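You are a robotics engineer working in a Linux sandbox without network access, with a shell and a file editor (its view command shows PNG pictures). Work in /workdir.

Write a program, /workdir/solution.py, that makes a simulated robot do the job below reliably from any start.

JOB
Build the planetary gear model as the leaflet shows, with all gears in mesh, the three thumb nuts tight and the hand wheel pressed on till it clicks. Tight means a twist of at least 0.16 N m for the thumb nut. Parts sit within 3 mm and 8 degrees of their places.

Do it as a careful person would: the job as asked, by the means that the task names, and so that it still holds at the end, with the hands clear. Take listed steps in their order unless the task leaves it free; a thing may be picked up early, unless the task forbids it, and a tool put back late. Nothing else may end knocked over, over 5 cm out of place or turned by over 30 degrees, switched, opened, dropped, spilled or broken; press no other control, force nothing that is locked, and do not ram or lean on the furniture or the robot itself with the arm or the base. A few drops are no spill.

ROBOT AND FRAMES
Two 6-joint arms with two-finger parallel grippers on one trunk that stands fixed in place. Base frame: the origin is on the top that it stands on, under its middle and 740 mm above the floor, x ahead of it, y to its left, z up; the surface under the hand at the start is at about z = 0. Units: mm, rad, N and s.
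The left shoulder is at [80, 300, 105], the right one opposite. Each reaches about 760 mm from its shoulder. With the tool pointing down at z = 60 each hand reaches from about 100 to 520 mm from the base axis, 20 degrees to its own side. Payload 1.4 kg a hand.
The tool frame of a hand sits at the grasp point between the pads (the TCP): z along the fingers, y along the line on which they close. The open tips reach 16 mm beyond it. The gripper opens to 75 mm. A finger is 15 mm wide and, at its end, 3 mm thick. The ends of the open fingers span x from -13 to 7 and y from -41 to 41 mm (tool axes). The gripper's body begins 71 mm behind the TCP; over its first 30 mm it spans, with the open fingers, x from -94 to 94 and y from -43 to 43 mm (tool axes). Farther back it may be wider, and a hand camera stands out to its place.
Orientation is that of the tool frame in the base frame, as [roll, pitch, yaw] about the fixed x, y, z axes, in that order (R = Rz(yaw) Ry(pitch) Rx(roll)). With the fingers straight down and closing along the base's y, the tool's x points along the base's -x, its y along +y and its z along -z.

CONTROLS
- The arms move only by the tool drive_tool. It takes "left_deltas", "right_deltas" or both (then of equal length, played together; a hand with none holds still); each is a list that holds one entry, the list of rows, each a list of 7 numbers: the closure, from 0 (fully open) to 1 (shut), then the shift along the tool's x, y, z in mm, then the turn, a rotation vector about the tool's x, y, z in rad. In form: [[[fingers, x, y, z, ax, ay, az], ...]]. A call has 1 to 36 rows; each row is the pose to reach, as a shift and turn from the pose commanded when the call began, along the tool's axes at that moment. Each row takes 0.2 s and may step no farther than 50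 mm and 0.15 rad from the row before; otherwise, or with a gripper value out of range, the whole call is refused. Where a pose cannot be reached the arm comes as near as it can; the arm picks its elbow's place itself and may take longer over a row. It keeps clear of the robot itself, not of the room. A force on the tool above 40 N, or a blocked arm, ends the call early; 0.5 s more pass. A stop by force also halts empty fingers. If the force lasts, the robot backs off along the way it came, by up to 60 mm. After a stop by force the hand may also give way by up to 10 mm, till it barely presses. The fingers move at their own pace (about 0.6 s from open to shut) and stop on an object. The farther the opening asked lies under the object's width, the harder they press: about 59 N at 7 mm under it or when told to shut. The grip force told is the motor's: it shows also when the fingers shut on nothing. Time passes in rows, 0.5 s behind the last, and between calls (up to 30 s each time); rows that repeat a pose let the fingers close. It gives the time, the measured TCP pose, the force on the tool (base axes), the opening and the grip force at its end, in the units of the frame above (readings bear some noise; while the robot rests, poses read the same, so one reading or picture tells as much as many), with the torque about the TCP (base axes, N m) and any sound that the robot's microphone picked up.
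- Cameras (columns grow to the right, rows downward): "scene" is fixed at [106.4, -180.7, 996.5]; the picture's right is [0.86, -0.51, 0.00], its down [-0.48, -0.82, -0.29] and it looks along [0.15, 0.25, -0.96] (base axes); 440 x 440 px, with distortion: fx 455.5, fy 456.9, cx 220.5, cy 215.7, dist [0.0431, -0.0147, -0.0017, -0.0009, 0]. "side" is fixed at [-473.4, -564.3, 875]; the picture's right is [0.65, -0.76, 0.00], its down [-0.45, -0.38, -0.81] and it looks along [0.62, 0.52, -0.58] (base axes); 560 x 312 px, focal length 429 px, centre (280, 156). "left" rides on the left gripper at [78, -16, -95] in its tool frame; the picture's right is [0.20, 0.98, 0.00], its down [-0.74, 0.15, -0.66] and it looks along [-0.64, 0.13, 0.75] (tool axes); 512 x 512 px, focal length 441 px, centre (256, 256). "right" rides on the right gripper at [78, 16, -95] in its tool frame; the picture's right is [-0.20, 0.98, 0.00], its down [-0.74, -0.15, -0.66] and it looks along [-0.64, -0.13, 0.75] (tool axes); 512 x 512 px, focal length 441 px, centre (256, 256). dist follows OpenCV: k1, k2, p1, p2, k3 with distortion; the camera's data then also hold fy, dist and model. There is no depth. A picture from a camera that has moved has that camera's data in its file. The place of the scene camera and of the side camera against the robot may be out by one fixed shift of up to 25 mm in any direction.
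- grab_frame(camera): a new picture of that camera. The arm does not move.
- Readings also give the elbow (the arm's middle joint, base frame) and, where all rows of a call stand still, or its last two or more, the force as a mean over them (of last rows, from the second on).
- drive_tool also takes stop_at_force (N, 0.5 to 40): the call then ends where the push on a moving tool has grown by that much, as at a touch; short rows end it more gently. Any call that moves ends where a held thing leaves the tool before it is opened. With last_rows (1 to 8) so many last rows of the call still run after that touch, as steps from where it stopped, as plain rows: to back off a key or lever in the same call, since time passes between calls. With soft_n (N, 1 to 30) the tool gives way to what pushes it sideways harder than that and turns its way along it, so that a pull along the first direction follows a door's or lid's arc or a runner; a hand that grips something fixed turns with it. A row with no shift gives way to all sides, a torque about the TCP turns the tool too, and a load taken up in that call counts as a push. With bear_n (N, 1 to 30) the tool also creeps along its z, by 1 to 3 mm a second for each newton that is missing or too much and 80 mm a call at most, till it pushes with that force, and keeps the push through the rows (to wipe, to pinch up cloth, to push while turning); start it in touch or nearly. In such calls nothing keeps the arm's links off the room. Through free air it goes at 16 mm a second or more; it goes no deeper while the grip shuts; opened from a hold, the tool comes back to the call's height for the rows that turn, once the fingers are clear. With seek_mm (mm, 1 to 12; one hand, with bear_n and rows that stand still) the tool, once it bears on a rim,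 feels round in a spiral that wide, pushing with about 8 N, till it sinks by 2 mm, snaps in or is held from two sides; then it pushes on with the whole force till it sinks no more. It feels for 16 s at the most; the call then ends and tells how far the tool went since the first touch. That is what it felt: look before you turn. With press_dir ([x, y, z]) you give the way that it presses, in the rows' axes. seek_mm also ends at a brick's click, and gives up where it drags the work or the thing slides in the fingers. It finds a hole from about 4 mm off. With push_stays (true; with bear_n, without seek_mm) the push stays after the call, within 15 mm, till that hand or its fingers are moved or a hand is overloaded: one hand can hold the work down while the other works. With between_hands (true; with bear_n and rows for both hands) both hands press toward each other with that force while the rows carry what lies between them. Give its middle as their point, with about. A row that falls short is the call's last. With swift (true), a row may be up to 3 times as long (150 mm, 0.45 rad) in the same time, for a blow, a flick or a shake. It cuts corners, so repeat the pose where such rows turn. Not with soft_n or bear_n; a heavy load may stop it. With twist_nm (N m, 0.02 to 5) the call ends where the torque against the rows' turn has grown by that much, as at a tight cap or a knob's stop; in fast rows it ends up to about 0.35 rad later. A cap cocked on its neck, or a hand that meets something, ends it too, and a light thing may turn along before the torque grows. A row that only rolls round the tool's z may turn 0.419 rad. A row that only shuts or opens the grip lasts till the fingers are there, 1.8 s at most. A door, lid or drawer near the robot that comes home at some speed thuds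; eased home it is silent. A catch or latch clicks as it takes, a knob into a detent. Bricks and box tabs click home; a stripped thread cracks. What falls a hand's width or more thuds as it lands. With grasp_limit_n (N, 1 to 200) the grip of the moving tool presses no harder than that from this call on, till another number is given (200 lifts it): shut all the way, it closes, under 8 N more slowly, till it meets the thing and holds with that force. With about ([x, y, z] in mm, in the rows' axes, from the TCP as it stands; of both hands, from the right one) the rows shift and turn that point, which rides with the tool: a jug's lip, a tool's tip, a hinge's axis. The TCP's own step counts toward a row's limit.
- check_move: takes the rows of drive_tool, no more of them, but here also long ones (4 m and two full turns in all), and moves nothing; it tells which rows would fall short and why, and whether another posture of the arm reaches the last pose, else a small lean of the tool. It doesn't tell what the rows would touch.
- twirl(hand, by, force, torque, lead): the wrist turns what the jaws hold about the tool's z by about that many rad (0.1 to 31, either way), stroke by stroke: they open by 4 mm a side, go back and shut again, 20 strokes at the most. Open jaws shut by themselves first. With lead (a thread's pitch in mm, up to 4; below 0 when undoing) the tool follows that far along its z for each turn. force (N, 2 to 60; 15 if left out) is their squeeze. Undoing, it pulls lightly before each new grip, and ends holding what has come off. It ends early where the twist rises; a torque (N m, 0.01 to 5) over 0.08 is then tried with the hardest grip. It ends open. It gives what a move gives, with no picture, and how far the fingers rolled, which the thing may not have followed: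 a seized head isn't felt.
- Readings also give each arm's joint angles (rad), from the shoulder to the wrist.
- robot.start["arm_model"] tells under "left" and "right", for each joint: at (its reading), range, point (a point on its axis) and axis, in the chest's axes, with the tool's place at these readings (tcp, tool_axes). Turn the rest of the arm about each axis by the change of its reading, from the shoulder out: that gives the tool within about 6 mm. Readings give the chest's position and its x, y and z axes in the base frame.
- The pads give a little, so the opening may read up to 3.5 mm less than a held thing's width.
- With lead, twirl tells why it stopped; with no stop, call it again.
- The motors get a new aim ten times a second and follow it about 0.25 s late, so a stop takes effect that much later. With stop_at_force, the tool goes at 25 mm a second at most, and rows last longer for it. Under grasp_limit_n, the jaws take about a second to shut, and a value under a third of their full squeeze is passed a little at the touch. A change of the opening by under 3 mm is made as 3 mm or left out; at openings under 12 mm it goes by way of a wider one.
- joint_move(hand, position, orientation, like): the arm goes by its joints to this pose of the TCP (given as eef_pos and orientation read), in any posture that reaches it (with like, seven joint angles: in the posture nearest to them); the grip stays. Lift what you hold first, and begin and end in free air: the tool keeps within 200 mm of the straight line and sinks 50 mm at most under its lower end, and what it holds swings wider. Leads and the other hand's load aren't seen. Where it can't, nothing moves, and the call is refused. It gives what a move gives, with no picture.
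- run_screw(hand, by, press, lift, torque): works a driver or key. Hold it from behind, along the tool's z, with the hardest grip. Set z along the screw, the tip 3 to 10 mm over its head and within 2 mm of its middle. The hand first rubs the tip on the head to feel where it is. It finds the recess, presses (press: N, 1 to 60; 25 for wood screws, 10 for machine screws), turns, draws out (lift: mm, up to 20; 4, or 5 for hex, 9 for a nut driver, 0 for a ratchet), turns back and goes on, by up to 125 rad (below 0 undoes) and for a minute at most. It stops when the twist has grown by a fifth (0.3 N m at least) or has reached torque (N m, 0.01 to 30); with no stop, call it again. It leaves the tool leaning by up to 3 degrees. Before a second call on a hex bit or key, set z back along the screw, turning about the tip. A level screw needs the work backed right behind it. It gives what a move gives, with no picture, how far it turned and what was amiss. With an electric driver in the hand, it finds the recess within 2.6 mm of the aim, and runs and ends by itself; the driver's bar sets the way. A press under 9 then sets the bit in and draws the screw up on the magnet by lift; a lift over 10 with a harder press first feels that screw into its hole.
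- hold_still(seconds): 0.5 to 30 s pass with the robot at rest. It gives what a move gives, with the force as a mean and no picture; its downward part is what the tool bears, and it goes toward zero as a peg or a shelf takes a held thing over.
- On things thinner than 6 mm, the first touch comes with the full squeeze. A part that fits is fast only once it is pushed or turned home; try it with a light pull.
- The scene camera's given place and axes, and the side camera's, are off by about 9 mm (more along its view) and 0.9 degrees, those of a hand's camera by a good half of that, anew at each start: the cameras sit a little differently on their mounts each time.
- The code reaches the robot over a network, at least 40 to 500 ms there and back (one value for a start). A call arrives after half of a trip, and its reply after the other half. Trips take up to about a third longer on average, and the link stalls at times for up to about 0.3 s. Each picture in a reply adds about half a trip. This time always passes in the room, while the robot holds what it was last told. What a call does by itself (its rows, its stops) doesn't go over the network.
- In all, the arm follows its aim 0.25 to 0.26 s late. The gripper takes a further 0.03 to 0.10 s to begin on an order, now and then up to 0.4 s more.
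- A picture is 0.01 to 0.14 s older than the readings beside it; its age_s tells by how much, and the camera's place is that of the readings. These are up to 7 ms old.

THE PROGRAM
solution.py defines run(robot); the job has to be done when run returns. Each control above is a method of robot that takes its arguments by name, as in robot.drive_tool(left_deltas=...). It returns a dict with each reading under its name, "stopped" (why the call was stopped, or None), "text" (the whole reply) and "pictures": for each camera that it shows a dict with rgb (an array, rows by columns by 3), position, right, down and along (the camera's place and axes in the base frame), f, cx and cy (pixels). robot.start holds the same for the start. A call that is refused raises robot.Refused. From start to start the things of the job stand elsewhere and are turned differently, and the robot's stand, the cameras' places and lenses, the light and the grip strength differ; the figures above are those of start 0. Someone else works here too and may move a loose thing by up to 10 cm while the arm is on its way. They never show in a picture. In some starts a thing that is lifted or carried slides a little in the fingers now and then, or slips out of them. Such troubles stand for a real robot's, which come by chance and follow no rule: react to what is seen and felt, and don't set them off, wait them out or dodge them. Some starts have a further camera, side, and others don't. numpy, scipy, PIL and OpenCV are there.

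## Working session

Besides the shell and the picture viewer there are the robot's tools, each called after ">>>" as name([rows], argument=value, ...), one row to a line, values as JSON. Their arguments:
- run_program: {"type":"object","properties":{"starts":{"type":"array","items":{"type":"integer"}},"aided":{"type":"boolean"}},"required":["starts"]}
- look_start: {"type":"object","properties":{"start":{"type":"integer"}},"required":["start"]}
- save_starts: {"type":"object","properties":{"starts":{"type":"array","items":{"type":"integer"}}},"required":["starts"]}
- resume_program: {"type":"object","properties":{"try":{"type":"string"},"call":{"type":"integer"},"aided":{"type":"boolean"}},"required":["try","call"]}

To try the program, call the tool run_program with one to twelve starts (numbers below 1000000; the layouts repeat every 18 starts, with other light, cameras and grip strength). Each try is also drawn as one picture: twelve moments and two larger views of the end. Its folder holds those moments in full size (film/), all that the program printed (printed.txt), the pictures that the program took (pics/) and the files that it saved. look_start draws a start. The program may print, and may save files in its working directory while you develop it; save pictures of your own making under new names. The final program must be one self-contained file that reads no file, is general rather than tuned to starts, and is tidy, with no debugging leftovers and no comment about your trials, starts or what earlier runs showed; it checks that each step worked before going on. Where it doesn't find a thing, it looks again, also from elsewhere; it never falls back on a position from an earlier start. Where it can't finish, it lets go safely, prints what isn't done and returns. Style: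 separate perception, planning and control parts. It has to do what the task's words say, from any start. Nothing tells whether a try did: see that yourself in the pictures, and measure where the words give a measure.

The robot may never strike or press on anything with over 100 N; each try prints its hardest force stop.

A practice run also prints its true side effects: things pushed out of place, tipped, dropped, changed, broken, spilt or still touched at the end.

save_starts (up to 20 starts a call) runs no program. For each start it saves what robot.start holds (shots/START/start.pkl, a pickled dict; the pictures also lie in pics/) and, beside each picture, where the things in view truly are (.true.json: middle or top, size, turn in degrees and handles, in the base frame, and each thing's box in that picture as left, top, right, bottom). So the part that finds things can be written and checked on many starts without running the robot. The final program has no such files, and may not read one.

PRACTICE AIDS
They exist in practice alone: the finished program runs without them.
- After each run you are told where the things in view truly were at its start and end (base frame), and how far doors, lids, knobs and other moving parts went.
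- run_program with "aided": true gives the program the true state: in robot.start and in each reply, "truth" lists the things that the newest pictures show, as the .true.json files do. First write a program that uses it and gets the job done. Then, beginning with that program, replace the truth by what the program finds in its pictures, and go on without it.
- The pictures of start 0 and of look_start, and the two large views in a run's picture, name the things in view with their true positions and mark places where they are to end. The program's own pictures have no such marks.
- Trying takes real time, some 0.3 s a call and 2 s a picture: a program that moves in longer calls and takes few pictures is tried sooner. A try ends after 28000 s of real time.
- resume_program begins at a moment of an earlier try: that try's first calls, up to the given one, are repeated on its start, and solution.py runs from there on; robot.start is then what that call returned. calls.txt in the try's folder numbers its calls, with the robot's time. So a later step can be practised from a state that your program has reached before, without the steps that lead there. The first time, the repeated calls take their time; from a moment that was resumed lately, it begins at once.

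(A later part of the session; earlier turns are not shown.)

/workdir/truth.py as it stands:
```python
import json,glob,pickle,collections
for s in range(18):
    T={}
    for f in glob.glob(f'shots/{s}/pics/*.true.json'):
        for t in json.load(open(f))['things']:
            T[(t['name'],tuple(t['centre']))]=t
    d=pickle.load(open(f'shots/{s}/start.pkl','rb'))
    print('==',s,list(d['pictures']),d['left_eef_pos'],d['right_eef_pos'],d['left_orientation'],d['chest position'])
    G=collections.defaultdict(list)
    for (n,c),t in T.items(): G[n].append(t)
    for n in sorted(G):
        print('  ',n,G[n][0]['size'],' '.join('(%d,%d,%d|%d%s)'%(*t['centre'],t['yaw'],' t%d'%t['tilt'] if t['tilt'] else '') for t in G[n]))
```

```bash
cd /workdir; cat src/50_plan.py src/60_hand.py
```

```text
# ======================================================================
# Planning: the leaflet's steps, and how to take and carry each part
# ======================================================================

@dataclass(eq=False)
class Step:
    shape: Shape
    at: np.ndarray          # the part's seat, in the base's frame
    entry: float            # the height of its underside when it first meets its pin
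    name: str

    @property
    def force(self):
        """How hard to push the part home; bearings and the wheel are push fits."""
        return 30.0 if self.shape in (BEARING, WHEEL) else 7.0


def leaflet():
    centre = np.zeros(3)
    posts = [(p, f" on post {k + 1}") for k, p in enumerate(Base.posts)]
    steps = [Step(SPACER, centre, Base.pin_top, "spacer on the centre pin")]
    for shape, places, z, entry in (
            (SPACER, posts, 0, 51), (BEARING, posts, 8, 51), (SUN, [(centre, "")], 8, 28), (PLANET, posts, 8, 20),
            (RING, [(centre, "")], 0, 20), (SLEEVE, posts, 15, 51), (BRIDGE, [(centre, "")], 33, 51),
            (NUT, posts, 39, 51), (WHEEL, [(centre, "")], 44, 54)):
        steps += [Step(shape, p + z * UP, entry, shape.name + where) for p, where in places]
    return steps


def meshed(shape, seat, mounted):
    """A seat, turned as little as it takes for a gear's teeth to fall between those of its neighbours."""
    if shape not in (PLANET, RING):
        return seat
    turns = [PI / 12 - yaw_of(T) if s is SUN else yaw_of(T) for s, T in mounted if s is (SUN if shape is PLANET else PLANET)]
    planet = np.angle(np.exp(12j * np.array(turns)).sum()) / 12
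    wanted = planet if shape is PLANET else planet / 3 + PI / 36
    return seat @ pose(rz(wrap(wanted - yaw_of(seat), shape.period)))


# For each part: the width between the pads, and how high above its underside the fingertips end.
GRIPS = {SPACER: (18.0, 1.5), BEARING: (22.0, -1.5), SUN: (15.8, 22.0), PLANET: (40.0, 2.0), RING: (14.5, 7.0),
         SLEEVE: (13.0, 8.0), BRIDGE: (67.0, -1.5), NUT: (24.0, 5.5), WHEEL: (44.0, 12.5)}
CLEAR = 92.0                # a height above everything on the table
MAST = (0.0, 0.0, -1.0, 48.0, 0.0, 2000.0)
HAND_BODY = np.array([(x, y, -71) for x in (-94, 0, 94) for y in (-43, 43)] + [(95, 0, -95), (-85, 0, -160)])


def grasps(shape, lean, raised=0.0):
    """Poses of the tool, in the part's frame, in which it can hold the part."""
    width, tips = GRIPS[shape]
    height = (tips + raised + 4 + 5 * abs(np.sin(lean))) * UP
    if shape is RING:
        places = [(58.75 * ray(a), a + s * PI / 2) for a in np.arange(0.5, 36, 2) * PI / 18 for s in (1, -1)]
    elif shape is BRIDGE:
        places = [((47 - width / 2) * ray(a), a + s * PI / 2) for a in np.arange(3) * shape.period for s in (1, -1)]
    else:
        places = [(np.zeros(3), a) for a in (np.arange(0.5, 12) * PI / 6 if shape is PLANET else np.arange(24) * PI / 12)]
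    back = 2.0 if shape is PLANET else 0.5
    return [pose(tool_axes(heading, lean), p + height) @ shift(back, 0, 4 - TIP) for p, heading in places]


def finger_points(opening):
    """Points on the outside of the lower fingers."""
    rows = []
    for up, back, thick in ((0, -7, 3), (8, -13, 4.3), (16, -19, 5.6), (28, -30, 7.6), (40, -41, 12.5), (53, -53, 18)):
        rows += [(7, 0, TIP - up), (7, thick, TIP - up), (back / 2, 0.7 * thick, TIP - up), (back, 0, TIP - up), (back, 3, TIP - up)]
    return np.vstack([on_finger(rows, side, opening) for side in (1, -1)])


def opening_for(shape, spare):
    return min(Hand.WIDEST, GRIPS[shape][0] + spare)


@dataclass
class Plan:
    hand: "Hand"
    grasp: np.ndarray       # the tool in the part's frame
    goal: np.ndarray        # the part in the world, where it is to go
    cost: float
    relay: bool = False


class Planner:
    def __init__(self, scene, hands):
        self.scene, self.hands = scene, hands
        self.refresh()

    def refresh(self, but=None):
        """Takes note of where things stand now."""
        scene = self.scene
        self.heights = scene.floor.heights()
        self.tubes = [MAST]
        for shape, T in scene.bodies(but):
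            lean = np.sin(tilt_of(T))
            for x, y, inner, outer, z0, z1 in shape.tubes():
                outer += (z1 - z0) * lean / 2 + (2.5 if shape in (PLANET, SUN) else 0)
                middle = apply(T, (x, y, (z0 + z1) / 2))
                self.tubes.append((*middle[:2], inner, outer, 0, middle[2] + (z1 - z0) / 2 + outer * lean + 17 * (shape is WHEEL)))
        places = np.array([t.position for t in scene.map.things if t is scene.base or trust(t) > 0.1])
        self.area = np.minimum(places.min(0)[:2] - 30, (0, -330)), np.maximum(places.max(0)[:2] + 30, (400, 330))

    def floor(self, points):
        on_base = (np.abs(apply(inverse(self.scene.base.pose), points)[:, :2]) < Base.radius + 1).all(1)
        return np.where(on_base, Base.levels[0], self.scene.floor.at(self.heights, points))

    def clearance(self, tool, opening):
        """How near the hand comes to other things when it goes straight down to this pose."""
        points = apply(tool, np.r_[finger_points(opening), HAND_BODY])
        x, y, inner, outer, _, top = np.array(self.tubes).T[:, :, None]
        r = np.hypot(points[:, 0] - x, points[:, 1] - y)
        return np.maximum(np.maximum(r - outer, inner - r), points[:, 2] - top).min()

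    def headroom(self, tool, opening, level):
        """How far the fingertips stay above the table, the boards and the slate."""
        points = apply(tool, finger_points(opening + 3)[[0, 1, 3, 4, 30, 31, 33, 34]])
        floor = self.floor(points)
        return (points[:, 2] - (np.maximum(floor, 6) if level in (None, 6) else floor)).min()

    def strain(self, hand, tool, lifts):
        """A cost of having the tool at this pose and at these heights above it; infinite if it cannot."""
        if tool[1, 3] * hand.inward > 135:
            return np.inf
        margin = np.inf
        for lift in lifts:
            u = hand.arm.readings(shift(z=lift) @ tool)
            margin = min(margin, hand.linkage.margin(u))
            if margin < 0.03:
                return np.inf
        body = apply(tool, HAND_BODY)[:, :2]
        beyond = max((body - self.area[1]).max(), (self.area[0] - body).max(), 0)
        cramped = max(0.0, 110 - norm(apply(tool, [(85, 0, -70), (-35, 0, -110)])[:, :2] - hand.linkage.foot[:2], axis=1).min())
        return 0.08 / margin + 0.15 * u[5] ** 2 + (beyond / 45) ** 2 + (cramped / 30) ** 2

    def crowding(self, tool, opening):
        gap = self.clearance(tool, opening)
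        return np.inf if gap < 0.5 else 4 / gap

    def picks(self, hand, thing, lean, avoid):
        """The grasps that a hand can take on a part, with their costs, the best first."""
        shape, found = thing.shape, []
        for k, grasp in enumerate(grasps(shape, lean)):
            tool, opening = thing.pose @ grasp, opening_for(shape, 10)
            raised = max(0.0, 1.2 - self.headroom(tool, opening, thing.level))
            if raised > 6 or any(side == hand.side and norm(to_twist(inverse(T) @ tool)[3:]) < 0.4 for side, T in avoid):
                continue
            grasp = shift(z=raised) @ grasp
            tool = thing.pose @ grasp
            cost = self.strain(hand, tool, (0, 45)) + 0.5 * raised + 3 * abs(lean) + 2 * tilt_of(tool @ pose(POINTING_DOWN)) ** 2
            if cost < np.inf:
                found.append((cost + self.crowding(tool, opening), grasp))
        for cost, grasp in sorted(found, key=lambda item: item[0]):
            tool = thing.pose @ grasp
            nearer = shift(*4 * ray(bearing_of(hand.linkage.foot - tool[:3, 3]))) @ tool
            if cost < np.inf and hand.admits(nearer) and hand.admits(shift(z=45) @ tool):
                yield cost, grasp

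    def put(self, hand, shape, grasp, seat, lift):
        """The best turn of a part on a seat for this grasp: its cost and the part's pose."""
        best = np.inf, seat
        for turn in np.arange(0, 2 * PI - 0.01, max(shape.period, PI / 18) if shape.period else PI / 12):
            goal = seat @ pose(rz(turn))
            tool = goal @ grasp
            if abs(wrap(bearing_of(-tool[:3, 0]) - bearing_of(tool[:3, 3] - hand.linkage.foot))) < 2.2:
                cost = self.strain(hand, tool, (0, lift))
                if cost < best[0]:
                    best = min(best, (cost + self.crowding(tool, opening_for(shape, 7)), goal), key=lambda item: item[0])
        return best

    def transfer(self, hand, thing, seat, lift, leans, avoid=()):
        """The best way for one hand to bring a part to a seat, or None."""
        plans = []
        for lean in leans:
            for cost, grasp in itertools.islice(self.picks(hand, thing, lean, avoid), 4 if thing.shape in (RING, BRIDGE) else 1):
                if not plans or cost < min(plan.cost for plan in plans):
                    more, goal = self.put(hand, thing.shape, grasp, seat, lift)
                    plans += [Plan(hand, grasp, goal, cost + more)] * int(more < np.inf)
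        return min(plans, key=lambda plan: plan.cost, default=None)

    def spare_place(self, shape):
        """A bare place on the table between the arms."""
        floor = self.scene.floor
        points = floor.points[::2, ::2].reshape(-1, 3)
        points = points[(np.abs(points[:, 1]) < 110) & (points[:, 0] > 100) & (points[:, 0] < 330)]
        room = floor.at(floor.room(), points)
        for x, y, _, outer, *_ in self.tubes:
            room = np.minimum(room, np.hypot(points[:, 0] - x, points[:, 1] - y) - outer)
        room = np.minimum(room, np.abs(apply(inverse(self.scene.base.pose), points)[:, :2]).max(1) - Base.radius)
        merit = np.minimum(room - shape.radius, 40) - 0.1 * np.abs(points[:, 1]) - 0.1 * np.abs(points[:, 0] - 200)
        return shift(*points[merit.argmax(), :2])

    def plan(self, step, seat, thing, avoid=()):
        """How to bring a part to its seat: at once, or else first to a place that both hands reach."""
        self.refresh(but=thing)
        leans = (0.0, 0.2, 0.4, -0.2, -0.4)
        upright = step.shape in (NUT, WHEEL)
        lift = max(step.entry, Base.post_top) + 12 - step.at[2]
        plans = [self.transfer(hand, thing, seat, lift, leans[:1] if upright else leans[:4], avoid) for hand in self.hands]
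        best = min(filter(None, plans), key=lambda plan: plan.cost, default=None)
        spare = self.spare_place(step.shape)
        if (best is None or best.cost > 6) and norm(spare[:2, 3] - thing.position[:2]) > 70:
            for plan in filter(None, (self.transfer(hand, thing, spare, 30, leans, avoid) for hand in self.hands)):
                plan.cost, plan.relay = plan.cost + 4, True
                best = plan if best is None or plan.cost < best.cost else best
        return best


# ======================================================================
# Control: moving one hand
# ======================================================================

class Trouble(Exception):
    """A step went wrong; the text says how."""


class Hand:
    WIDEST = 75.0

    def __init__(self, robot, side):
        self.robot, self.side = robot, side
        start = robot.start
        self.linkage = Linkage(start["arm_model"][side], np.array(start["chest position"]))
        self.inward = -1 if side == "left" else 1
        self.u, self.slack, self.jitter = None, np.zeros(6), np.zeros(6)
        self.load = None
        self.note(start)
        self.closure = float(np.clip(1 - self.opening / self.WIDEST, 0, 1))
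        self.arm = ArmModel(self.linkage, side, measure_mount([Picture(start["pictures"][side])], side, self.opening))

    def note(self, reply, passed=()):
        """Takes in the readings of a reply; `passed` are the joint angles on the way there."""
        key = self.side + "_"
        self.reading = pose(Rotation.from_euler("xyz", reply[key + "orientation"]).as_matrix(), reply[key + "eef_pos"])
        self.opening, self.force = reply[key + "grip_width"], np.array(reply[key + "contact_force"])
        self.torque = np.array(reply[key + "wrist_torque"])
        self.reply, self.stopped = reply, reply.get("stopped")
        self.fell_short = any("out of reach" in name for name in reply)
        for u in [*passed, self.linkage.angles(self.reading)]:
            if u is not None:
                if self.u is not None:
                    self.slack = np.clip(self.slack + (u - self.u) / ArmModel.PLAY, -1, 1)
                self.u = u
        return reply

    @property
    def tool(self):
        return self.arm.tool(self.u, self.slack) @ from_twist(self.jitter)

    def drive(self, rows, **options):
        """Plays rows of twists from the commanded pose."""
        rows = [[self.closure, *map(float, row)] for row in rows]
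        return self.robot.drive_tool(**{self.side + "_deltas": [rows]}, **options)

    def follow(self, path, **options):
        """Goes through poses, given as they would be read."""
        while path:
            rows = [to_twist(inverse(self.reading) @ T) for T in path[:36]]
            count = max(1, next((k for k, row in enumerate(rows) if norm(row[3:]) > 1.6), len(rows)))
            reply = self.drive(rows[:count], **options)
            self.note(reply, [] if reply.get("stopped") else [self.linkage.angles(T) for T in path[:count - 1]])
            if self.stopped or self.fell_short:
                return False
            path = path[count:]
        return True

    def aim(self, T):
        """The joint readings that put the tool at T."""
        T = T @ inverse(from_twist(self.jitter))
        u = self.arm.readings(T, self.slack)
        if u is not None:
            u = self.arm.readings(T, np.clip(self.slack + (u - self.u) / ArmModel.PLAY, -1, 1))
        if self.linkage.margin(u) < -0.01:
            raise Trouble(f"the {self.side} hand cannot reach a pose")
        return u

    def admits(self, T):
        """Whether the hand keeps clear of the robot's own body at a pose that it can reach."""
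        if norm(T[:2, 3] - self.linkage.foot[:2]) > 200 and norm(T[:2, 3]) > 230:
            return True
        row = to_twist(inverse(self.reading) @ self.linkage.chain(self.arm.readings(T))[0])
        text = self.robot.check_move(**{self.side + "_deltas": [[[0.0, *map(float, row)]]]})["text"]
        return "robot's body" not in text or "no clear posture" not in text

    def straight(self, start, goal, step):
        move = to_twist(inverse(start) @ goal)
        n = int(max(norm(move[:3]) / step, norm(move[3:]) / 0.12)) + 1
        return [start @ from_twist(move * k / n) for k in range(1, n + 1)]

    def move(self, *goals, step=30.0, **options):
        """Goes in straight lines through true poses."""
        path = [self.reading]
        for T in goals:
            path += self.straight(path[-1], self.linkage.chain(self.aim(T))[0], step)
        return self.follow(path[1:], **options)

    def settle(self, goal, within=0.6, tries=3):
        """Comes down onto a true pose. The joints stick, so each try ends with the same descent."""
        self.move(goal, step=6)
        for _ in range(tries):
            miss = self.tool[:3, 3] - goal[:3, 3]
            if norm(miss[:2]) < within and abs(miss[2]) < 2 * within:
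                break
            self.move(*(shift(*0.3 * miss + z * UP) @ goal for z in (7, 7, 3.5, 0)))

    def way_down(self):
        """The direction, in the axes of the rows, in which the tool truly goes straight down."""
        way = (inverse(self.reading) @ self.linkage.chain(self.aim(shift(z=-20) @ self.tool))[0])[:3, 3]
        return [float(x) for x in way / norm(way)]

    def press(self, force, seconds):
        self.note(self.drive([np.zeros(6)] * min(36, round(5 * seconds)), bear_n=force, press_dir=self.way_down()))

    def swing(self, start, goal):
        """A way between two joint readings along which the tool's height changes evenly."""
        ends = [self.linkage.chain(u)[0] for u in (start, goal)]
        for n in itertools.count(1):
            path = [self.linkage.chain(start + (goal - start) * s)[0] for s in np.linspace(0, 1, n + 1)]
            for T, z in zip(path, np.linspace(ends[0][2, 3], ends[1][2, 3], n + 1)):
                T[2, 3] = z
            steps = np.array([to_twist(inverse(a) @ b) for a, b in zip(path, path[1:])])
            if norm(steps[:, :3], axis=1).max() < 45 and norm(steps[:, 3:], axis=1).max() < 0.125:
                return path[1:]

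    def lowest(self, T):
        """The height of the lowest point of the fingers and their load, with the tool at T."""
        points = np.array([(x, y, TIP) for x in (-7, 7) for y in (-41, 41)])
        if self.load:
            points = np.r_[points, apply(self.load.pose, arc(self.load.shape.radius, 0, self.load.shape.radius / 2)[:, :3])]
        return apply(T, points)[:, 2].min()

    def aloft(self, T):
        """A pose above T that is clear of everything, drawn in or leaned out as far as the arm needs."""
        out = bearing_of(T[:3, 3] - self.linkage.foot)
        changes = itertools.product(range(-90, 150, 10), np.arange(0, 0.8, 0.1))
        for back, lean in sorted(changes, key=lambda c: abs(c[0]) + 200 * c[1]):
            above = pose(rz(out) @ ry(-lean) @ rz(-out) @ T[:3, :3], T[:3, 3] - back * ray(out))
            above[2, 3] += max(0.0, CLEAR - self.lowest(above))
            roomy = norm(above[:2, 3] - self.linkage.foot[:2]) > 140
            if roomy and self.linkage.margin(self.arm.readings(above)) > 0.015 and self.admits(above):
                return above
        raise Trouble(f"the {self.side} hand cannot rise from a pose")

    def travel(self, goal):
        """Rises, swings over, and comes down to a true pose."""
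        for _ in range(3):
            here, path = self.tool, [self.reading]
            self.jitter = np.zeros(6)
            if self.lowest(here) < CLEAR - 5:
                path += self.straight(path[-1], self.linkage.chain(self.aim(self.aloft(here)))[0], 35)
            low = self.lowest(goal) < CLEAR
            path += self.swing(self.linkage.angles(path[-1]), self.aim(self.aloft(goal) if low else goal))
            if low:
                path += self.straight(path[-1], self.linkage.chain(self.aim(goal))[0], 20)
            if self.follow(path[1:]) or not self.stopped and norm(self.tool[:3, 3] - goal[:3, 3]) < 8:
                return
            if self.stopped:
                break
        raise Trouble(f"the {self.side} hand was stopped on its way: {self.stopped}")

    def grip(self, opening):
        self.closure = float(np.clip(1 - opening / self.WIDEST, 0, 1))
        self.note(self.drive([np.zeros(6)]))

    def frame(self):
        return self.robot.grab_frame(camera=self.side)["pictures"][self.side]

    def view(self):
        picture = Picture(self.frame(), self.arm.balance)
        picture.mask_gripper(self.arm.mount, self.opening)
        u = self.linkage.angles(picture.reported @ inverse(nominal_mount(self.side)))
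        self.u = self.u if u is None else u
        return View(self.arm, self.u, self.slack, picture)

    def post(self, reach, angle, height=140.0):
        """A pose high above the table, at this distance from the arm's foot and this angle toward the other arm."""
        heading = self.inward * np.radians(angle)
        return pose(tool_axes(heading), (*(self.linkage.foot + reach * ray(heading))[:2], height))

    def lookout(self, point, turn=0.0, lean=0.0, roll=0.0, distance=90.0):
        """A pose, high above the table, from which the camera sees a point."""
        heading = bearing_of(point - self.linkage.foot)
        R = tool_axes(heading + turn, lean, roll)
        for back in sorted(range(-60, 250, 10), key=abs):
            T = pose(R, point - R @ (-45, 0, distance) - back * ray(heading + turn / 2))
            T[2, 3] = max(T[2, 3], 125)
            if self.linkage.margin(self.arm.readings(T)) > 0.06 and norm(T[:2, 3] - self.linkage.foot[:2]) > 100:
                return T
        return None

    def park(self):
        if norm(self.tool[:3, 3] - self.post(170, -5)[:3, 3]) > 40:
            self.travel(self.post(170, -5))
```

```bash
cd /workdir; cat src/70_survey.py src/80_job.py; ls runs/019_start5 runs/019_start5/ov runs/019_start5/film
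```

```text
# ======================================================================
# Control: looking for things
# ======================================================================

class Scout:
    """Moves the hand cameras about to calibrate the arms and to find the parts."""

    FIND = ((200, 25), (200, 55), (300, 45), (300, 20), (120, 60), (200, 0), (330, 60))
    BASE_VIEWS = ((0, 0, 0, 90), (1.0, 0, 0, 90), (-1.0, 0, 0, 90), (-0.5, 0.3, 0.3, 130), (0.5, 0.3, -0.3, 130), (0, 0.35, 0, 170))
    SWEEP = ((340, 50), (340, 25), (340, 0), (320, -20), (220, -35), (220, 0), (220, 85), (120, 105), (120, 55), (120, 5), (120, -45))

    def __init__(self, scene, hands):
        self.scene, self.hands = scene, hands
        self.needed = []        # the shapes of the parts that are still to be mounted

    def call(self, hand):
        """Has the other hand make room for this one."""
        for other in self.hands:
            if other is not hand:
                other.park()

    def lacking(self, sure=0.2):
        found = [t.shape for t in self.scene.parts if trust(t) > sure]
        return {shape for shape in self.needed if found.count(shape) < self.needed.count(shape)}

    def look(self, hand, parts=None):
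        """Takes a picture and brings the map up to date with it."""
        view = hand.view()
        self.scene.observe(view, [(hand.load.shape, view.tool @ hand.load.pose)] if hand.load else [], parts)
        hand.jitter = view.jitter
        return view

    def visit(self, hand, T, shapes=()):
        if T is not None and (not self.scene.base or -520 < T[1, 3] - self.scene.base.position[1] < 400):
            hand.travel(T)
            view = self.look(hand)
            if shapes and hand.arm in self.scene.greys:
                self.scene.explore(view, shapes)
            view.picture.maps.clear()

    def calibrate(self, hand):
        """Measures the camera's place on the hand, then the arm's errors from views of the base."""
        self.call(hand)
        pictures = []
        for reach, angle in ((220, 10), (130, 40), (130, 5), (200, 25)):
            hand.travel(hand.post(reach, angle))
            pictures.append(Picture(hand.frame()))
        hand.arm.seen_mount = measure_mount(pictures, hand.side, hand.opening)
        hand.arm.set(hand.arm.x)
        for reach, angle in self.FIND * 2:
            if hand.arm not in self.scene.greys:
                self.visit(hand, hand.post(reach, angle))
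        if hand.arm not in self.scene.greys:
            raise Trouble(f"the {hand.side} camera does not find the base")
        for view in self.BASE_VIEWS:
            self.visit(hand, hand.lookout(self.scene.base.position, *view))

    def survey(self):
        for hand in self.hands:
            self.calibrate(hand)
            for reach, angle in self.SWEEP:
                self.visit(hand, hand.post(reach, angle))
        for view in self.scene.map.views:
            view.picture.rebalance(view.arm.balance)
            self.scene.observe(view)
            self.scene.explore(view, LOOKS)
            view.picture.maps.clear()
        self.scene.weed()
        self.scene.settle()


# ======================================================================
# Control: the job
# ======================================================================

class Job:
    def __init__(self, robot):
        self.hands = [Hand(robot, side) for side in ("left", "right")]
        self.scene = Scene(hand.arm for hand in self.hands)
        self.scout = Scout(self.scene, self.hands)
        self.steps = leaflet()
        self.scout.needed = [step.shape for step in self.steps]
        self.planner = None

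    def choose(self, step, avoid):
        """The part to take for a step, and the plan for it."""
        things = sorted((t for t in self.scene.parts if t.shape is step.shape), key=trust, reverse=True)
        seat = self.scene.base.pose @ meshed(step.shape, shift(*step.at), self.scene.model.mounted)
        plans = [(self.planner.plan(step, seat, thing, avoid), thing) for thing in things[:self.scout.needed.count(step.shape)]]
        plans = [(plan, thing) for plan, thing in plans if plan]
        if not plans:
            raise Trouble(f"no {step.shape.name} is within reach")
        return min(plans, key=lambda item: item[0].cost)

    def take(self, plan, thing):
        hand, shape = plan.hand, thing.shape
        self.scout.call(hand)
        hand.closure = 0.0
        hand.travel(shift(z=45) @ thing.pose @ plan.grasp)
        thing = self.scene.renew(thing, (3, 3, 3, 0.05, 0.05, 0.1))
        above = shape.height - GRIPS[shape][1] + 7
        for k in range(2):
            view = self.scout.look(hand)
            if thing not in view.fits:
                raise Trouble(f"the {shape.name} is not where it was seen")
            if k:
                hand.grip(opening_for(shape, 10))
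            hand.settle(thing.pose @ shift(z=above - 3 * k) @ plan.grasp, tries=2 * k, within=1.0)
        hand.move(thing.pose @ plan.grasp, step=4)
        if (inverse(thing.pose) @ hand.tool)[2, 3] > plan.grasp[2, 3] + 0.8:
            hand.move(thing.pose @ plan.grasp)
        miss = to_twist(inverse(hand.tool) @ thing.pose @ plan.grasp)
        expected = from_twist(miss * (1, 0, 1, 0, 1, 0)) @ inverse(plan.grasp)
        hand.grip(GRIPS[shape][0] - 10)
        hand.load = Load(shape, expected, expected, hand.opening)
        self.scene.map.remove(thing)
        hand.move(shift(z=10) @ hand.tool, shift(z=40) @ hand.tool, step=8)

    def release(self, hand, rise):
        hand.grip(hand.opening + 8)
        hand.load = None
        hand.move(shift(z=rise) @ hand.tool, step=12)

    def set_down(self, plan):
        hand, shape = plan.hand, plan.hand.load.shape
        hand.travel(shift(z=20) @ plan.goal @ inverse(hand.load.pose))
        self.scene.fit_held(self.scout.look(hand), hand.load)
        for z in (6, -1.5):
            hand.move(shift(z=z) @ plan.goal @ inverse(hand.load.pose), step=5)
        T = hand.tool @ hand.load.pose
        thing = self.scene.map.add(shape, pose(rz(yaw_of(T)), T[:3, 3] * (1, 1, 0)), (2, 2, 1, 0.01, 0.01, 0.03))
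        thing.scores[None] = 1.5
        self.release(hand, 35)

    def sight(self, hand, seat):
        """Measures the base, the part in the hand and the gears it must mesh with. Gives the seat, turned to suit these."""
        view = self.scout.look(hand, [])
        self.scene.fit_held(view, hand.load)
        if hand.load.shape in (PLANET, RING):
            self.scene.fit_gears(view, [(hand.load.shape, view.tool @ hand.load.pose)])
        return meshed(hand.load.shape, seat, self.scene.model.mounted)

    def over(self, hand, seat, height):
        """The tool's pose that holds its part over a seat, this high above the slate."""
        return self.scene.base.pose @ shift(z=height - seat[2, 3]) @ seat @ inverse(hand.load.pose)

    def height(self, hand):
        return (inverse(self.scene.base.pose) @ hand.tool @ hand.load.pose)[2, 3]

    def push_home(self, hand, step):
        """Pushes the part in the hand down for as long as it goes. Tells whether it has reached its seat."""
        for _ in range(4):
            before = self.height(hand)
            hand.press(step.force, 1.5 + (before - step.at[2]) / 14)
            if step.force > 10:
                hand.press(3, 1.6)
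            if self.height(hand) < step.at[2] + 1.5:
                return True
            if self.height(hand) > before - 7:
                break
        return False

    def mount(self, step, plan):
        hand, scene = plan.hand, self.scene
        seat = inverse(scene.base.pose) @ plan.goal
        hand.travel(self.over(hand, seat, 65))
        scene.renew(scene.base, (1, 1, 5, 0.05, 0.05, 0.01))
        seat = self.sight(hand, seat)
        hand.move(self.over(hand, seat, 59), self.over(hand, seat, step.entry + 8), step=8)
        for _ in range(6):
            seat = self.sight(hand, seat)
            hand.settle(self.over(hand, seat, step.entry + 3.5))
            if self.push_home(hand, step):
                break
            hand.move(*(self.over(hand, seat, step.entry + z) for z in (16, 16, 12, 9)), step=8)
        else:
            raise Trouble(f"the {step.name} does not go on")
        self.release(hand, 58 - step.at[2] - GRIPS[step.shape][1] + 8)
        scene.model.mounted.append((step.shape, seat))
        view = self.scout.look(hand, [])
        scene.fit_mounted(view, step.shape, seat, turn=0.1)
        scene.fit_gears(view)

    def perform(self, step):
        while True:
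            self.scene.map.fold()
            plan, thing = self.choose(step, [])
            self.take(plan, thing)
            if not plan.relay:
                break
            self.set_down(plan)
        self.mount(step, plan)
        self.scout.needed.remove(step.shape)

    def run(self):
        if not self.planner:
            self.scout.survey()
            self.planner = Planner(self.scene, self.hands)
        while self.steps:
            self.perform(self.steps[0])
            self.steps.pop(0)
runs/019_start5:
calls.txt
film
film.png
log.txt
ov
pics
printed.txt
solution.py
state_252.gz
state_329.gz
state_350.gz
state_380.gz
state_402.gz

runs/019_start5/film:
00_336s.png
01_355s.png
02_355s.png
03_375s.png
04_396s.png
05_396s.png
06_420s.png
07_420s.png
08_443s.png
09_468s.png
10_468s.png
11_490s.png

runs/019_start5/ov:
0309_look.jpg
0311_look.jpg
0319_held.jpg
0321_held.jpg
0329_look.jpg
0329_on_sun.jpg
0331_look.jpg
0333_look.jpg
0340_held.jpg
0340_on_sun.jpg
0342_held.jpg
0342_on_sun.jpg
0350_look.jpg
0350_on_pla.jpg
0350_on_sun.jpg
0352_look.jpg
0354_look.jpg
0361_held.jpg
0361_on_pla.jpg
0361_on_sun.jpg
0363_held.jpg
0363_on_pla.jpg
0363_on_sun.jpg
0368_held.jpg
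0368_on_pla.jpg
0368_on_sun.jpg
0374_held.jpg
0374_on_pla.jpg
0374_on_sun.jpg
0380_look.jpg
0380_on_pla.jpg
0380_on_sun.jpg
0382_look.jpg
0384_look.jpg
0395_held.jpg
0395_on_pla.jpg
0395_on_sun.jpg
0397_held.jpg
0397_on_pla.jpg
0397_on_sun.jpg
0402_look.jpg
0402_on_pla.jpg
0402_on_sun.jpg
0404_look.jpg
```

```bash
cd /workdir; sed -n '/^\[380\]/,$p' runs/019_start5/log.txt | cut -c1-260; sed -n '380,392p' runs/019_start5/calls.txt | cut -c1-250
```

```text
[380] look left jit (0.12 0.08 0.19 | -0.0 0.0 0.0) base:0.54
[380]  mounted planet gear 0.68 seen 0.87 (-0.33 -0.21 0.21 | 0.3 -0.5 -0.3) yaw 10.5
[380]  mounted sun gear 0.51 seen 0.82 (-0.26 0.10 -0.10 | -0.0 -0.2 0.4) yaw 4.6
[380]  mounted planet gear 0.74 seen 0.53 (-0.39 0.34 -0.09 | -0.1 -0.2 -0.1) yaw 13.5
[380]  mounted planet gear 0.67 seen 0.87 (-0.33 -0.20 0.11 | 0.2 -0.3 -0.3) yaw 10.5
[380] ===== planet gear on post 3 t=451
[380] take left planet (307,385,6.4 t0|1.24/5) cost 2.7  tilt 0.20
[382] look left jit (0.01 0.01 0.02 | -0.0 -0.0 0.0) plan:0.76
[383] !! drive_tool stopped in row 5 (left hand): the force on the tool passed its limit at 51 N (the readings are from after the stop); the commanded pose is now the measured one []
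[383]   MOVE FAILED [-9.3  3.5 22.3] F [-2.7 -3.3  9.5]
[384] look left jit (-0.18 -0.44 -0.10 | 0.0 -0.0 0.0) plan:0.77
[385]   grip 50.0 F[-0.8 -0.4  2.5] T[ 0.09 -0.05 -0.01] w50.0 0.2
[386] !! drive_tool stopped in row 5 (left hand): the force on the tool passed its limit at 54 N (the readings are from after the stop); the commanded pose is now the measured one []
[386]   MOVE FAILED [-12.1   3.6  23.7] F [-1.4 -2.   4.6]
[387] !! drive_tool stopped in row 4 (left hand): the force on the tool passed its limit at 47 N (the readings are from after the stop); the commanded pose is now the measured one []
[387]   MOVE FAILED [-11.1   1.4  16.6] F [-2.6 -1.8  3.1]
[388] !! drive_tool stopped in row 4 (left hand): the force on the tool passed its limit at 44 N (the readings are from after the stop); the commanded pose is now the measured one []
[388]   MOVE FAILED [-13.4   2.4  14.8] F [-1.1 -3.   4. ]
[389] !! drive_tool stopped in row 7 (left hand): the force on the tool passed its limit at 49 N (the readings are from after the stop); the commanded pose is now the measured one []
[389]   MOVE FAILED [-20.7   4.4  33.9] F [-2.2 -2.4  6.6]
[390] !! drive_tool stopped in row 2 (left hand): the force on the tool passed its limit at 48 N (the readings are from after the stop); the commanded pose is now the measured one []
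[390]   MOVE FAILED [-22.    5.2  33.8] F [-2.6 -1.9  3.6]
[391]   grip 30.0 F[-3.8 -1.5  5.4] T[ 0.32 -0.52  0.08] w29.8 0.5
[392]   move [ 1.2 -1.2 -2.6] F [-1.   0.  -1.1] part [-32.  371.4  20.1]
[395] look left jit (-0.05 -0.01 0.11 | -0.1 -0.0 0.0) base:0.54
[395]  held 0.13 seen 0.91 (3.89 -0.52 -2.18 | -1.8 13.8 -4.7) part in base (-20.26 -28.74 67.20 | -0.1 -0.4 -109.6)
[395]  mounted sun gear 0.59 seen 0.94 (-0.31 0.08 0.02 | -0.2 0.1 -0.5) yaw 4.1
[395]  mounted planet gear 0.72 seen 0.83 (-0.41 0.31 0.02 | -0.1 -0.2 -0.2) yaw 13.3
[395]  mounted planet gear 0.61 seen 0.08 (-0.15 -0.07 -0.01 | 0.0 -0.0 0.3) yaw 10.8
[396]   move [-1.3 -0.3 -0.2] F [ 1.4 -0.5 -0.1] part [-19.7 -31.3  27.7]
[397] look left jit (0.21 0.12 0.18 | 0.0 0.1 -0.1) base:0.60
[397]  held 0.15 seen 0.78 (11.59 -0.51 6.86 | -0.3 2.0 -6.7) part in base (-20.07 -29.43 27.49 | 0.1 0.7 -109.5)
[397]  mounted sun gear 0.58 seen 0.94 (-0.33 0.23 -0.00 | -0.1 0.5 -0.1) yaw 4.0
[397]  mounted planet gear 0.72 seen 0.83 (-0.45 0.53 0.01 | -0.0 -0.2 0.0) yaw 13.3
[397]  mounted planet gear 0.68 seen 0.35 (-0.32 -0.14 -0.06 | 0.0 -0.0 0.1) yaw 10.6
[398]   move [ 0.4 -0.  -0.8] F [ 1.5 -2.3  1.4] part [-17.8 -31.   22.6]
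[399]   press 7 2.5s F[ 1.1 -2.   8.3] T[-0.03 -0.17 -0.05] w29.6 (-15.37 -33.43 8.11 | 0.1 -0.7 -109.1)
[400]   grip 37.6 F[-1.9  0.2  5.1] T[ 0.   -0.1   0.01] w37.6 0.1
[401]   move [-0.5  0.8 -2.9] F [-0.9  2.  -1.1]
[402] look left jit (-0.31 -0.58 0.33 | 0.1 -0.0 0.0) base:0.51
[402]  mounted planet gear 0.11 seen 0.82 (-0.09 0.26 -0.01 | -0.2 -0.0 1.8) yaw 12.8
[402]  mounted sun gear 0.59 seen 0.91 (-0.03 0.14 0.04 | -0.2 -0.1 2.6) yaw 6.6
[402]  mounted planet gear 0.73 seen 0.84 (-0.34 0.42 0.01 | -0.1 -0.2 -2.1) yaw 11.2
[402]  mounted planet gear 0.64 seen 0.06 (0.02 -0.03 0.01 | -0.0 -0.0 -1.0) yaw 9.5
[402]  mounted planet gear 0.12 seen 0.81 (-0.47 0.28 -0.05 | -0.0 -0.0 2.7) yaw 13.7
[402] ===== ring gear t=486
[402] take left ring ge(435,333,5.6 t0|1.41/7) cost 1.8  tilt 0.20
[404] look left jit (0.00 0.00 0.00 | 0.0 0.0 0.0) 
380 451.4 s grab_frame
381 455.5 s drive_tool
382 455.6 s grab_frame
383 457.7 s drive_tool
384 457.8 s grab_frame
385 459.0 s drive_tool
386 461.1 s drive_tool
387 463.3 s drive_tool
388 465.5 s drive_tool
389 468.0 s drive_tool
390 469.0 s drive_tool
391 470.0 s drive_tool
392 471.9 s drive_tool
```

View /workdir/runs/019_start5/film.png

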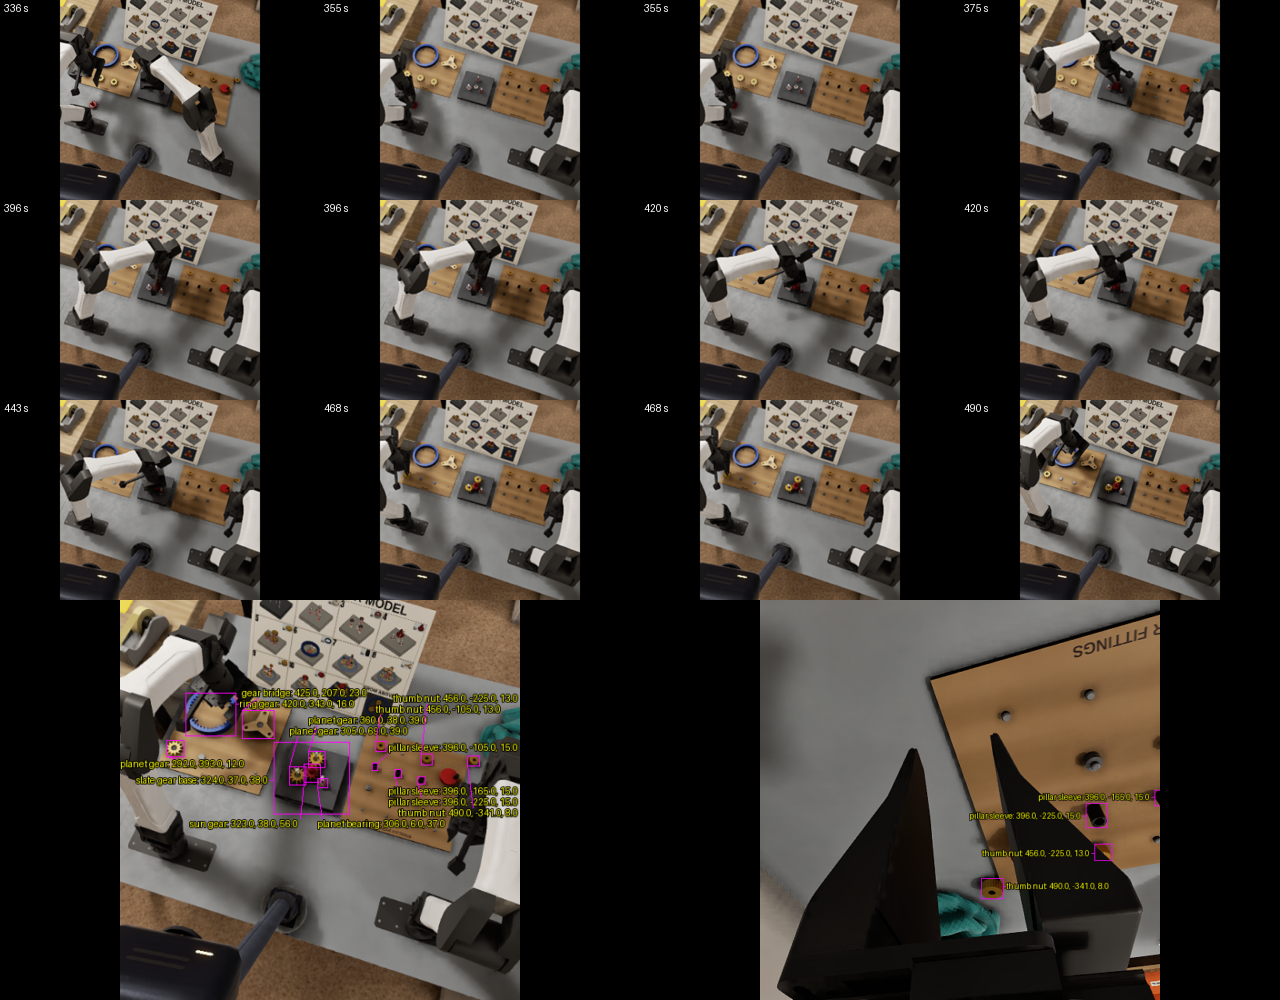

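```bash
cd /workdir; python3 - <<'E'
import cv2,numpy as np
a=cv2.imread('runs/019_start5/film/09_468s.png');print(a.shape)
b=cv2.imread('runs/019_start5/ov/0382_look.jpg');c=cv2.imread('runs/019_start5/ov/0384_look.jpg')
a=cv2.resize(a,(700,700),interpolation=cv2.INTER_CUBIC);b=cv2.resize(b,(700,700));c=cv2.resize(c,(700,700))
cv2.imwrite('view/a.png',np.hstack([a,b,c]))
E
cat runs/019_start5/printed.txt | tail -20; ls shots/5 shots/5/pics 2>/dev/null
```

```text
(400, 640, 3)
[252] resumed /workdir/runs/016_start5/state_252.gz
Traceback (most recent call last):
  File "/workdir/hooks.py", line 35, in run
    with open('log.txt','w') as f, contextlib.redirect_stdout(f): exp.run(JOB)
                                                                  ~~~~~~~^^^^^
  File "/workdir/exp.py", line 5, in run
    job.perform(job.steps[0]); job.steps.pop(0)
    ~~~~~~~~~~~^^^^^^^^^^^^^^
  File "/workdir/dev.py", line 42, in g
    r=f(*a,**k)
  File "/workdir/core.py", line 1754, in perform
    self.take(plan, thing)
    ~~~~~~~~~^^^^^^^^^^^^^
  File "/workdir/dev.py", line 42, in g
    r=f(*a,**k)
  File "/workdir/core.py", line 1671, in take
    raise Trouble(f"the {shape.name} is not where it was seen")
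core.Trouble: the ring gear is not where it was seen
shots/5:
pics
start.pkl

shots/5/pics:
000_left.json
000_left.png
000_left.true.json
000_right.json
000_right.png
000_right.true.json
000_scene.json
000_scene.png
000_scene.true.json
000_side.json
000_side.png
000_side.true.json
```

View /workdir/view/a.png

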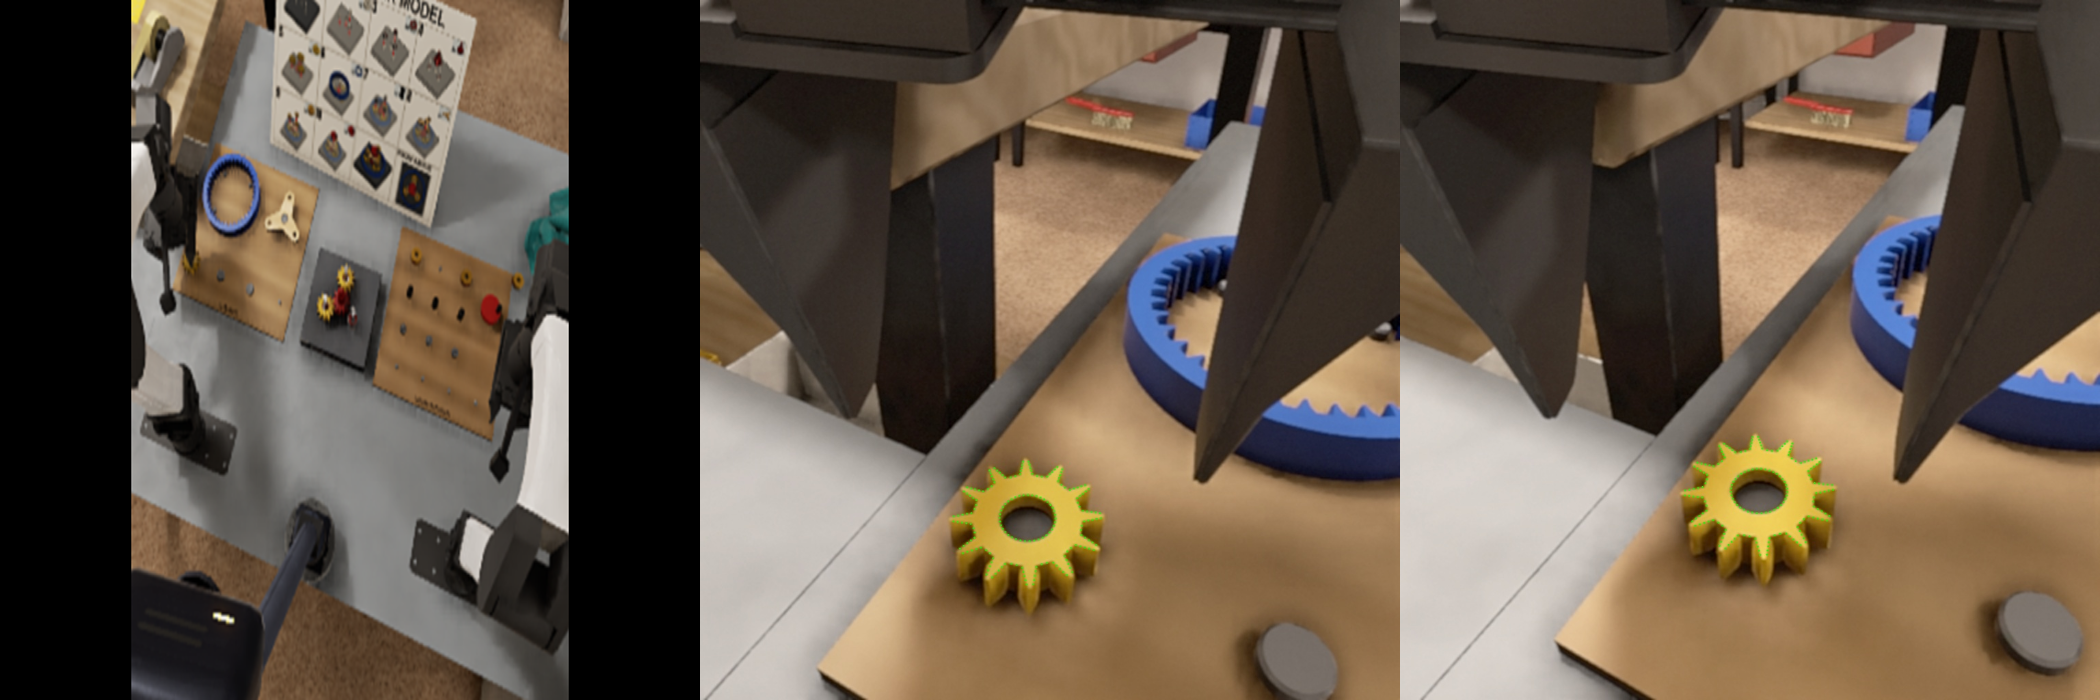

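```bash
cd /workdir; python3 truth.py | cut -c1-330 | head -60; ls shots; cat mont.py
```

```text
== 0 ['scene', 'right', 'left', 'side'] [399.6, 297.1, 121.0] [398.6, -298.2, 131.4] [-3.137, 0.007, -3.138] [0.2, -0.0, 105.0]
   gear bridge [84.0, 73.0, 6.0] (425,307,23|-90)
   gear spacer [18.0, 18.0, 8.0] (280,-5,10|-90) (280,-65,10|-90) (280,-125,10|-90) (280,-185,10|-90)
   pillar sleeve [13.0, 13.0, 18.0] (396,-5,15|-90) (396,-65,15|-90) (396,-125,15|-90)
   planet bearing [22.0, 22.0, 7.0] (338,-5,18|-90) (338,-65,18|-90) (338,-125,18|-90)
   planet gear [41.0, 41.0, 12.0] (292,421,12|-90) (292,349,12|-90)
   ring gear [132.0, 132.0, 20.0] (420,443,16|-90)
   slate gear base [150.0, 150.0, 76.0] (330,148,38|-83)
   sun gear [41.0, 41.0, 46.0] (220,368,26|-123 t9)
== 1 ['scene', 'right', 'left', 'side'] [398.8, 297.1, 131.4] [399.1, -297.7, 130.8] [-3.137, 0.005, -3.14] [0.0, 0.0, 104.9]
   gear spacer [18.0, 18.0, 8.0] (280,-105,10|-90) (280,-165,10|-90) (280,-225,10|-90) (203,-327,4|108)
   pillar sleeve [13.0, 13.0, 18.0] (396,-105,15|-90) (396,-165,15|-90) (396,-225,15|-90)
   planet bearing [22.0, 22.0, 7.0] (338,-105,18|-90) (338,-165,18|-90) (338,-225,18|-90)
   planet gear [41.0, 41.0, 12.0] (292,393,12|-90) (292,321,12|-90) (341,237,12|166)
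   ring gear [132.0, 132.0, 20.0] (420,343,16|-90)
   slate gear base [150.0, 150.0, 76.0] (321,35,38|-86)
   sun gear [41.0, 41.0, 46.0] (137,191,23|41)
== 2 ['scene', 'right', 'left', 'side'] [399.2, 296.9, 128.0] [400.2, -297.9, 130.8] [-3.136, 0.005, -3.138] [0.0, -0.0, 105.0]
   gear spacer [18.0, 18.0, 8.0] (280,-105,10|-90) (280,-165,10|-90) (280,-225,10|-90) (194,-216,4|109)
   pillar sleeve [13.0, 13.0, 18.0] (347,-371,9|65) (396,-165,15|-90) (396,-225,15|-90)
   planet bearing [22.0, 22.0, 7.0] (338,-105,18|-90) (338,-165,18|-90) (338,-225,18|-90)
   planet gear [41.0, 41.0, 12.0] (292,393,12|-90) (292,321,12|-90) (361,232,12|88)
   ring gear [132.0, 132.0, 20.0] (423,374,16|125)
   slate gear base [150.0, 150.0, 76.0] (333,55,38|-89)
   sun gear [41.0, 41.0, 46.0] (163,220,23|-45)
== 3 ['scene', 'right', 'left', 'side'] [399.6, 297.2, 120.8] [399.1, -297.1, 131.0] [-3.136, 0.009, -3.136] [-0.0, 0.1, 105.0]
   gear bridge [84.0, 73.0, 6.0] (425,207,23|-90)
   gear spacer [18.0, 18.0, 8.0] (280,-105,10|-90) (280,-165,10|-90) (280,-225,10|-90) (255,-327,10|-40)
   pillar sleeve [13.0, 13.0, 18.0] (396,-105,15|-90) (396,-165,15|-90) (396,-225,15|-90)
   planet bearing [22.0, 22.0, 7.0] (338,-105,18|-90) (338,-165,18|-90) (338,-225,18|-90)
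   planet gear [41.0, 41.0, 12.0] (292,321,12|-90) (369,234,12|-106)
   ring gear [132.0, 132.0, 20.0] (420,343,16|-90)
   slate gear base [150.0, 150.0, 76.0] (315,44,38|-80)
   sun gear [41.0, 41.0, 46.0] (197,223,23|90)
== 4 ['scene', 'right', 'left', 'side'] [399.1, 297.5, 132.0] [399.2, -297.3, 130.9] [-3.135, 0.007, -3.138] [0.1, 0.1, 104.9]
   gear spacer [18.0, 18.0, 8.0] (369,-339,4|-24) (280,-165,10|-90) (280,-225,10|-90) (283,-341,4|-131)
   pillar sleeve [13.0, 13.0, 18.0] (396,-105,15|-90) (396,-165,15|-90) (396,-225,15|-90)
   planet bearing [22.0, 22.0, 7.0] (338,-105,18|-90) (338,-165,18|-90) (338,-225,18|-90)
   planet gear [41.0, 41.0, 12.0] (292,393,12|-90) (292,321,12|-90) (292,249,12|-90)
   ring gear [132.0, 132.0, 20.0] (420,343,16|-90)
   slate gear base [150.0, 150.0, 76.0] (314,42,38|-85)
   sun gear [41.0, 41.0, 46.0] (156,243,23|20)
== 5 ['scene', 'right', 'left', 'side'] [397.3, 296.9, 132.7] [400.0, -297.5, 130.9] [-3.136, -0.004, -3.138] [0.1, -0.1, 105.1]
   gear spacer [18.0, 18.0, 8.0] (280,-105,10|-90) (280,-165,10|-90) (280,-225,10|-90) (280,-285,10|-90)
   pillar sleeve [13.0, 13.0, 18.0] (396,-105,15|-90) (396,-165,15|-90) (396,-225,15|-90)
   planet bearing [22.0, 22.0, 7.0] (338,-105,18|-90) (338,-165,18|-90) (338,-225,18|-90)
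   planet gear [41.0, 41.0, 12.0] (292,393,12|-90) (292,321,12|-90) (292,249,12|-90)
   ring gear [132.0, 132.0, 20.0] (420,343,16|-90)
   slate gear base [150.0, 150.0, 76.0] (324,37,38|-90)
   sun gear [41.0, 41.0, 46.0] (151,302,23|6)
== 6 ['scene', 'right', 'left', 'side'] [397.9, 297.2, 134.5] [398.4, -297.1, 130.9] [-3.135, 0.004, -3.139] [0.1, 0.0, 104.8]
   gear spacer [18.0, 18.0, 8.0] (280,-105,10|-90) (280,-165,10|-90) (280,-225,10|-90) (205,-337,4|-47)
   pillar sleeve [13.0, 13.0, 18.0] (396,-105,15|-90) (396,-165,15|-90) (396,-225,15|-90)
   planet bearing [22.0, 22.0, 7.0] (338,-105,18|-90) (338,-165,18|-90) (338,-225,18|-90)
   planet gear [41.0, 41.0, 12.0] (292,393,12|-90) (292,321,12|-90) (292,249,12|-90)
   ring gear [132.0, 132.0, 20.0] (420,343,16|-90)
   slate gear base [150.0, 150.0, 76.0] (320,42,38|-91)
   sun gear [41.0, 41.0, 46.0] (197,293,23|-19)
== 7 ['scene', 'right', 'left', 'side'] [398.9, 297.2, 131.6] [399.5, -297.9, 130.7] [-3.136, 0.005, -3.138] [-0.1, -0.0, 104.8]
   gear spacer [18.0, 18.0, 8.0] (286,-227,10|63) (230,-65,10|-90) (230,-125,10|-90) (242,-227,10|-168)
0
1
10
11
12
13
14
15
16
17
2
3
4
5
6
7
8
9
import sys, cv2, numpy as np
def mont(ims, cols, labels=None):
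    h=max(i.shape[0] for i in ims); w=max(i.shape[1] for i in ims)
    rows=(len(ims)+cols-1)//cols
    M=np.zeros((rows*h,cols*w,3),np.uint8)
    for k,i in enumerate(ims):
        r,c=divmod(k,cols)
        M[r*h:r*h+i.shape[0],c*w:c*w+i.shape[1]]=i
        if labels: cv2.putText(M,str(labels[k]),(c*w+4,r*h+16),cv2.FONT_HERSHEY_SIMPLEX,0.5,(0,255,255),1,cv2.LINE_AA)
    return M
if __name__=='__main__':
    out=sys.argv[1]; cols=int(sys.argv[2]); s=float(sys.argv[3])
    ims=[cv2.resize(cv2.imread(f),None,fx=s,fy=s,interpolation=cv2.INTER_CUBIC if s>1 else cv2.INTER_AREA) for f in sys.argv[4:]]
    cv2.imwrite(out,mont(ims,cols,[f[-28:] for f in sys.argv[4:]]))
```

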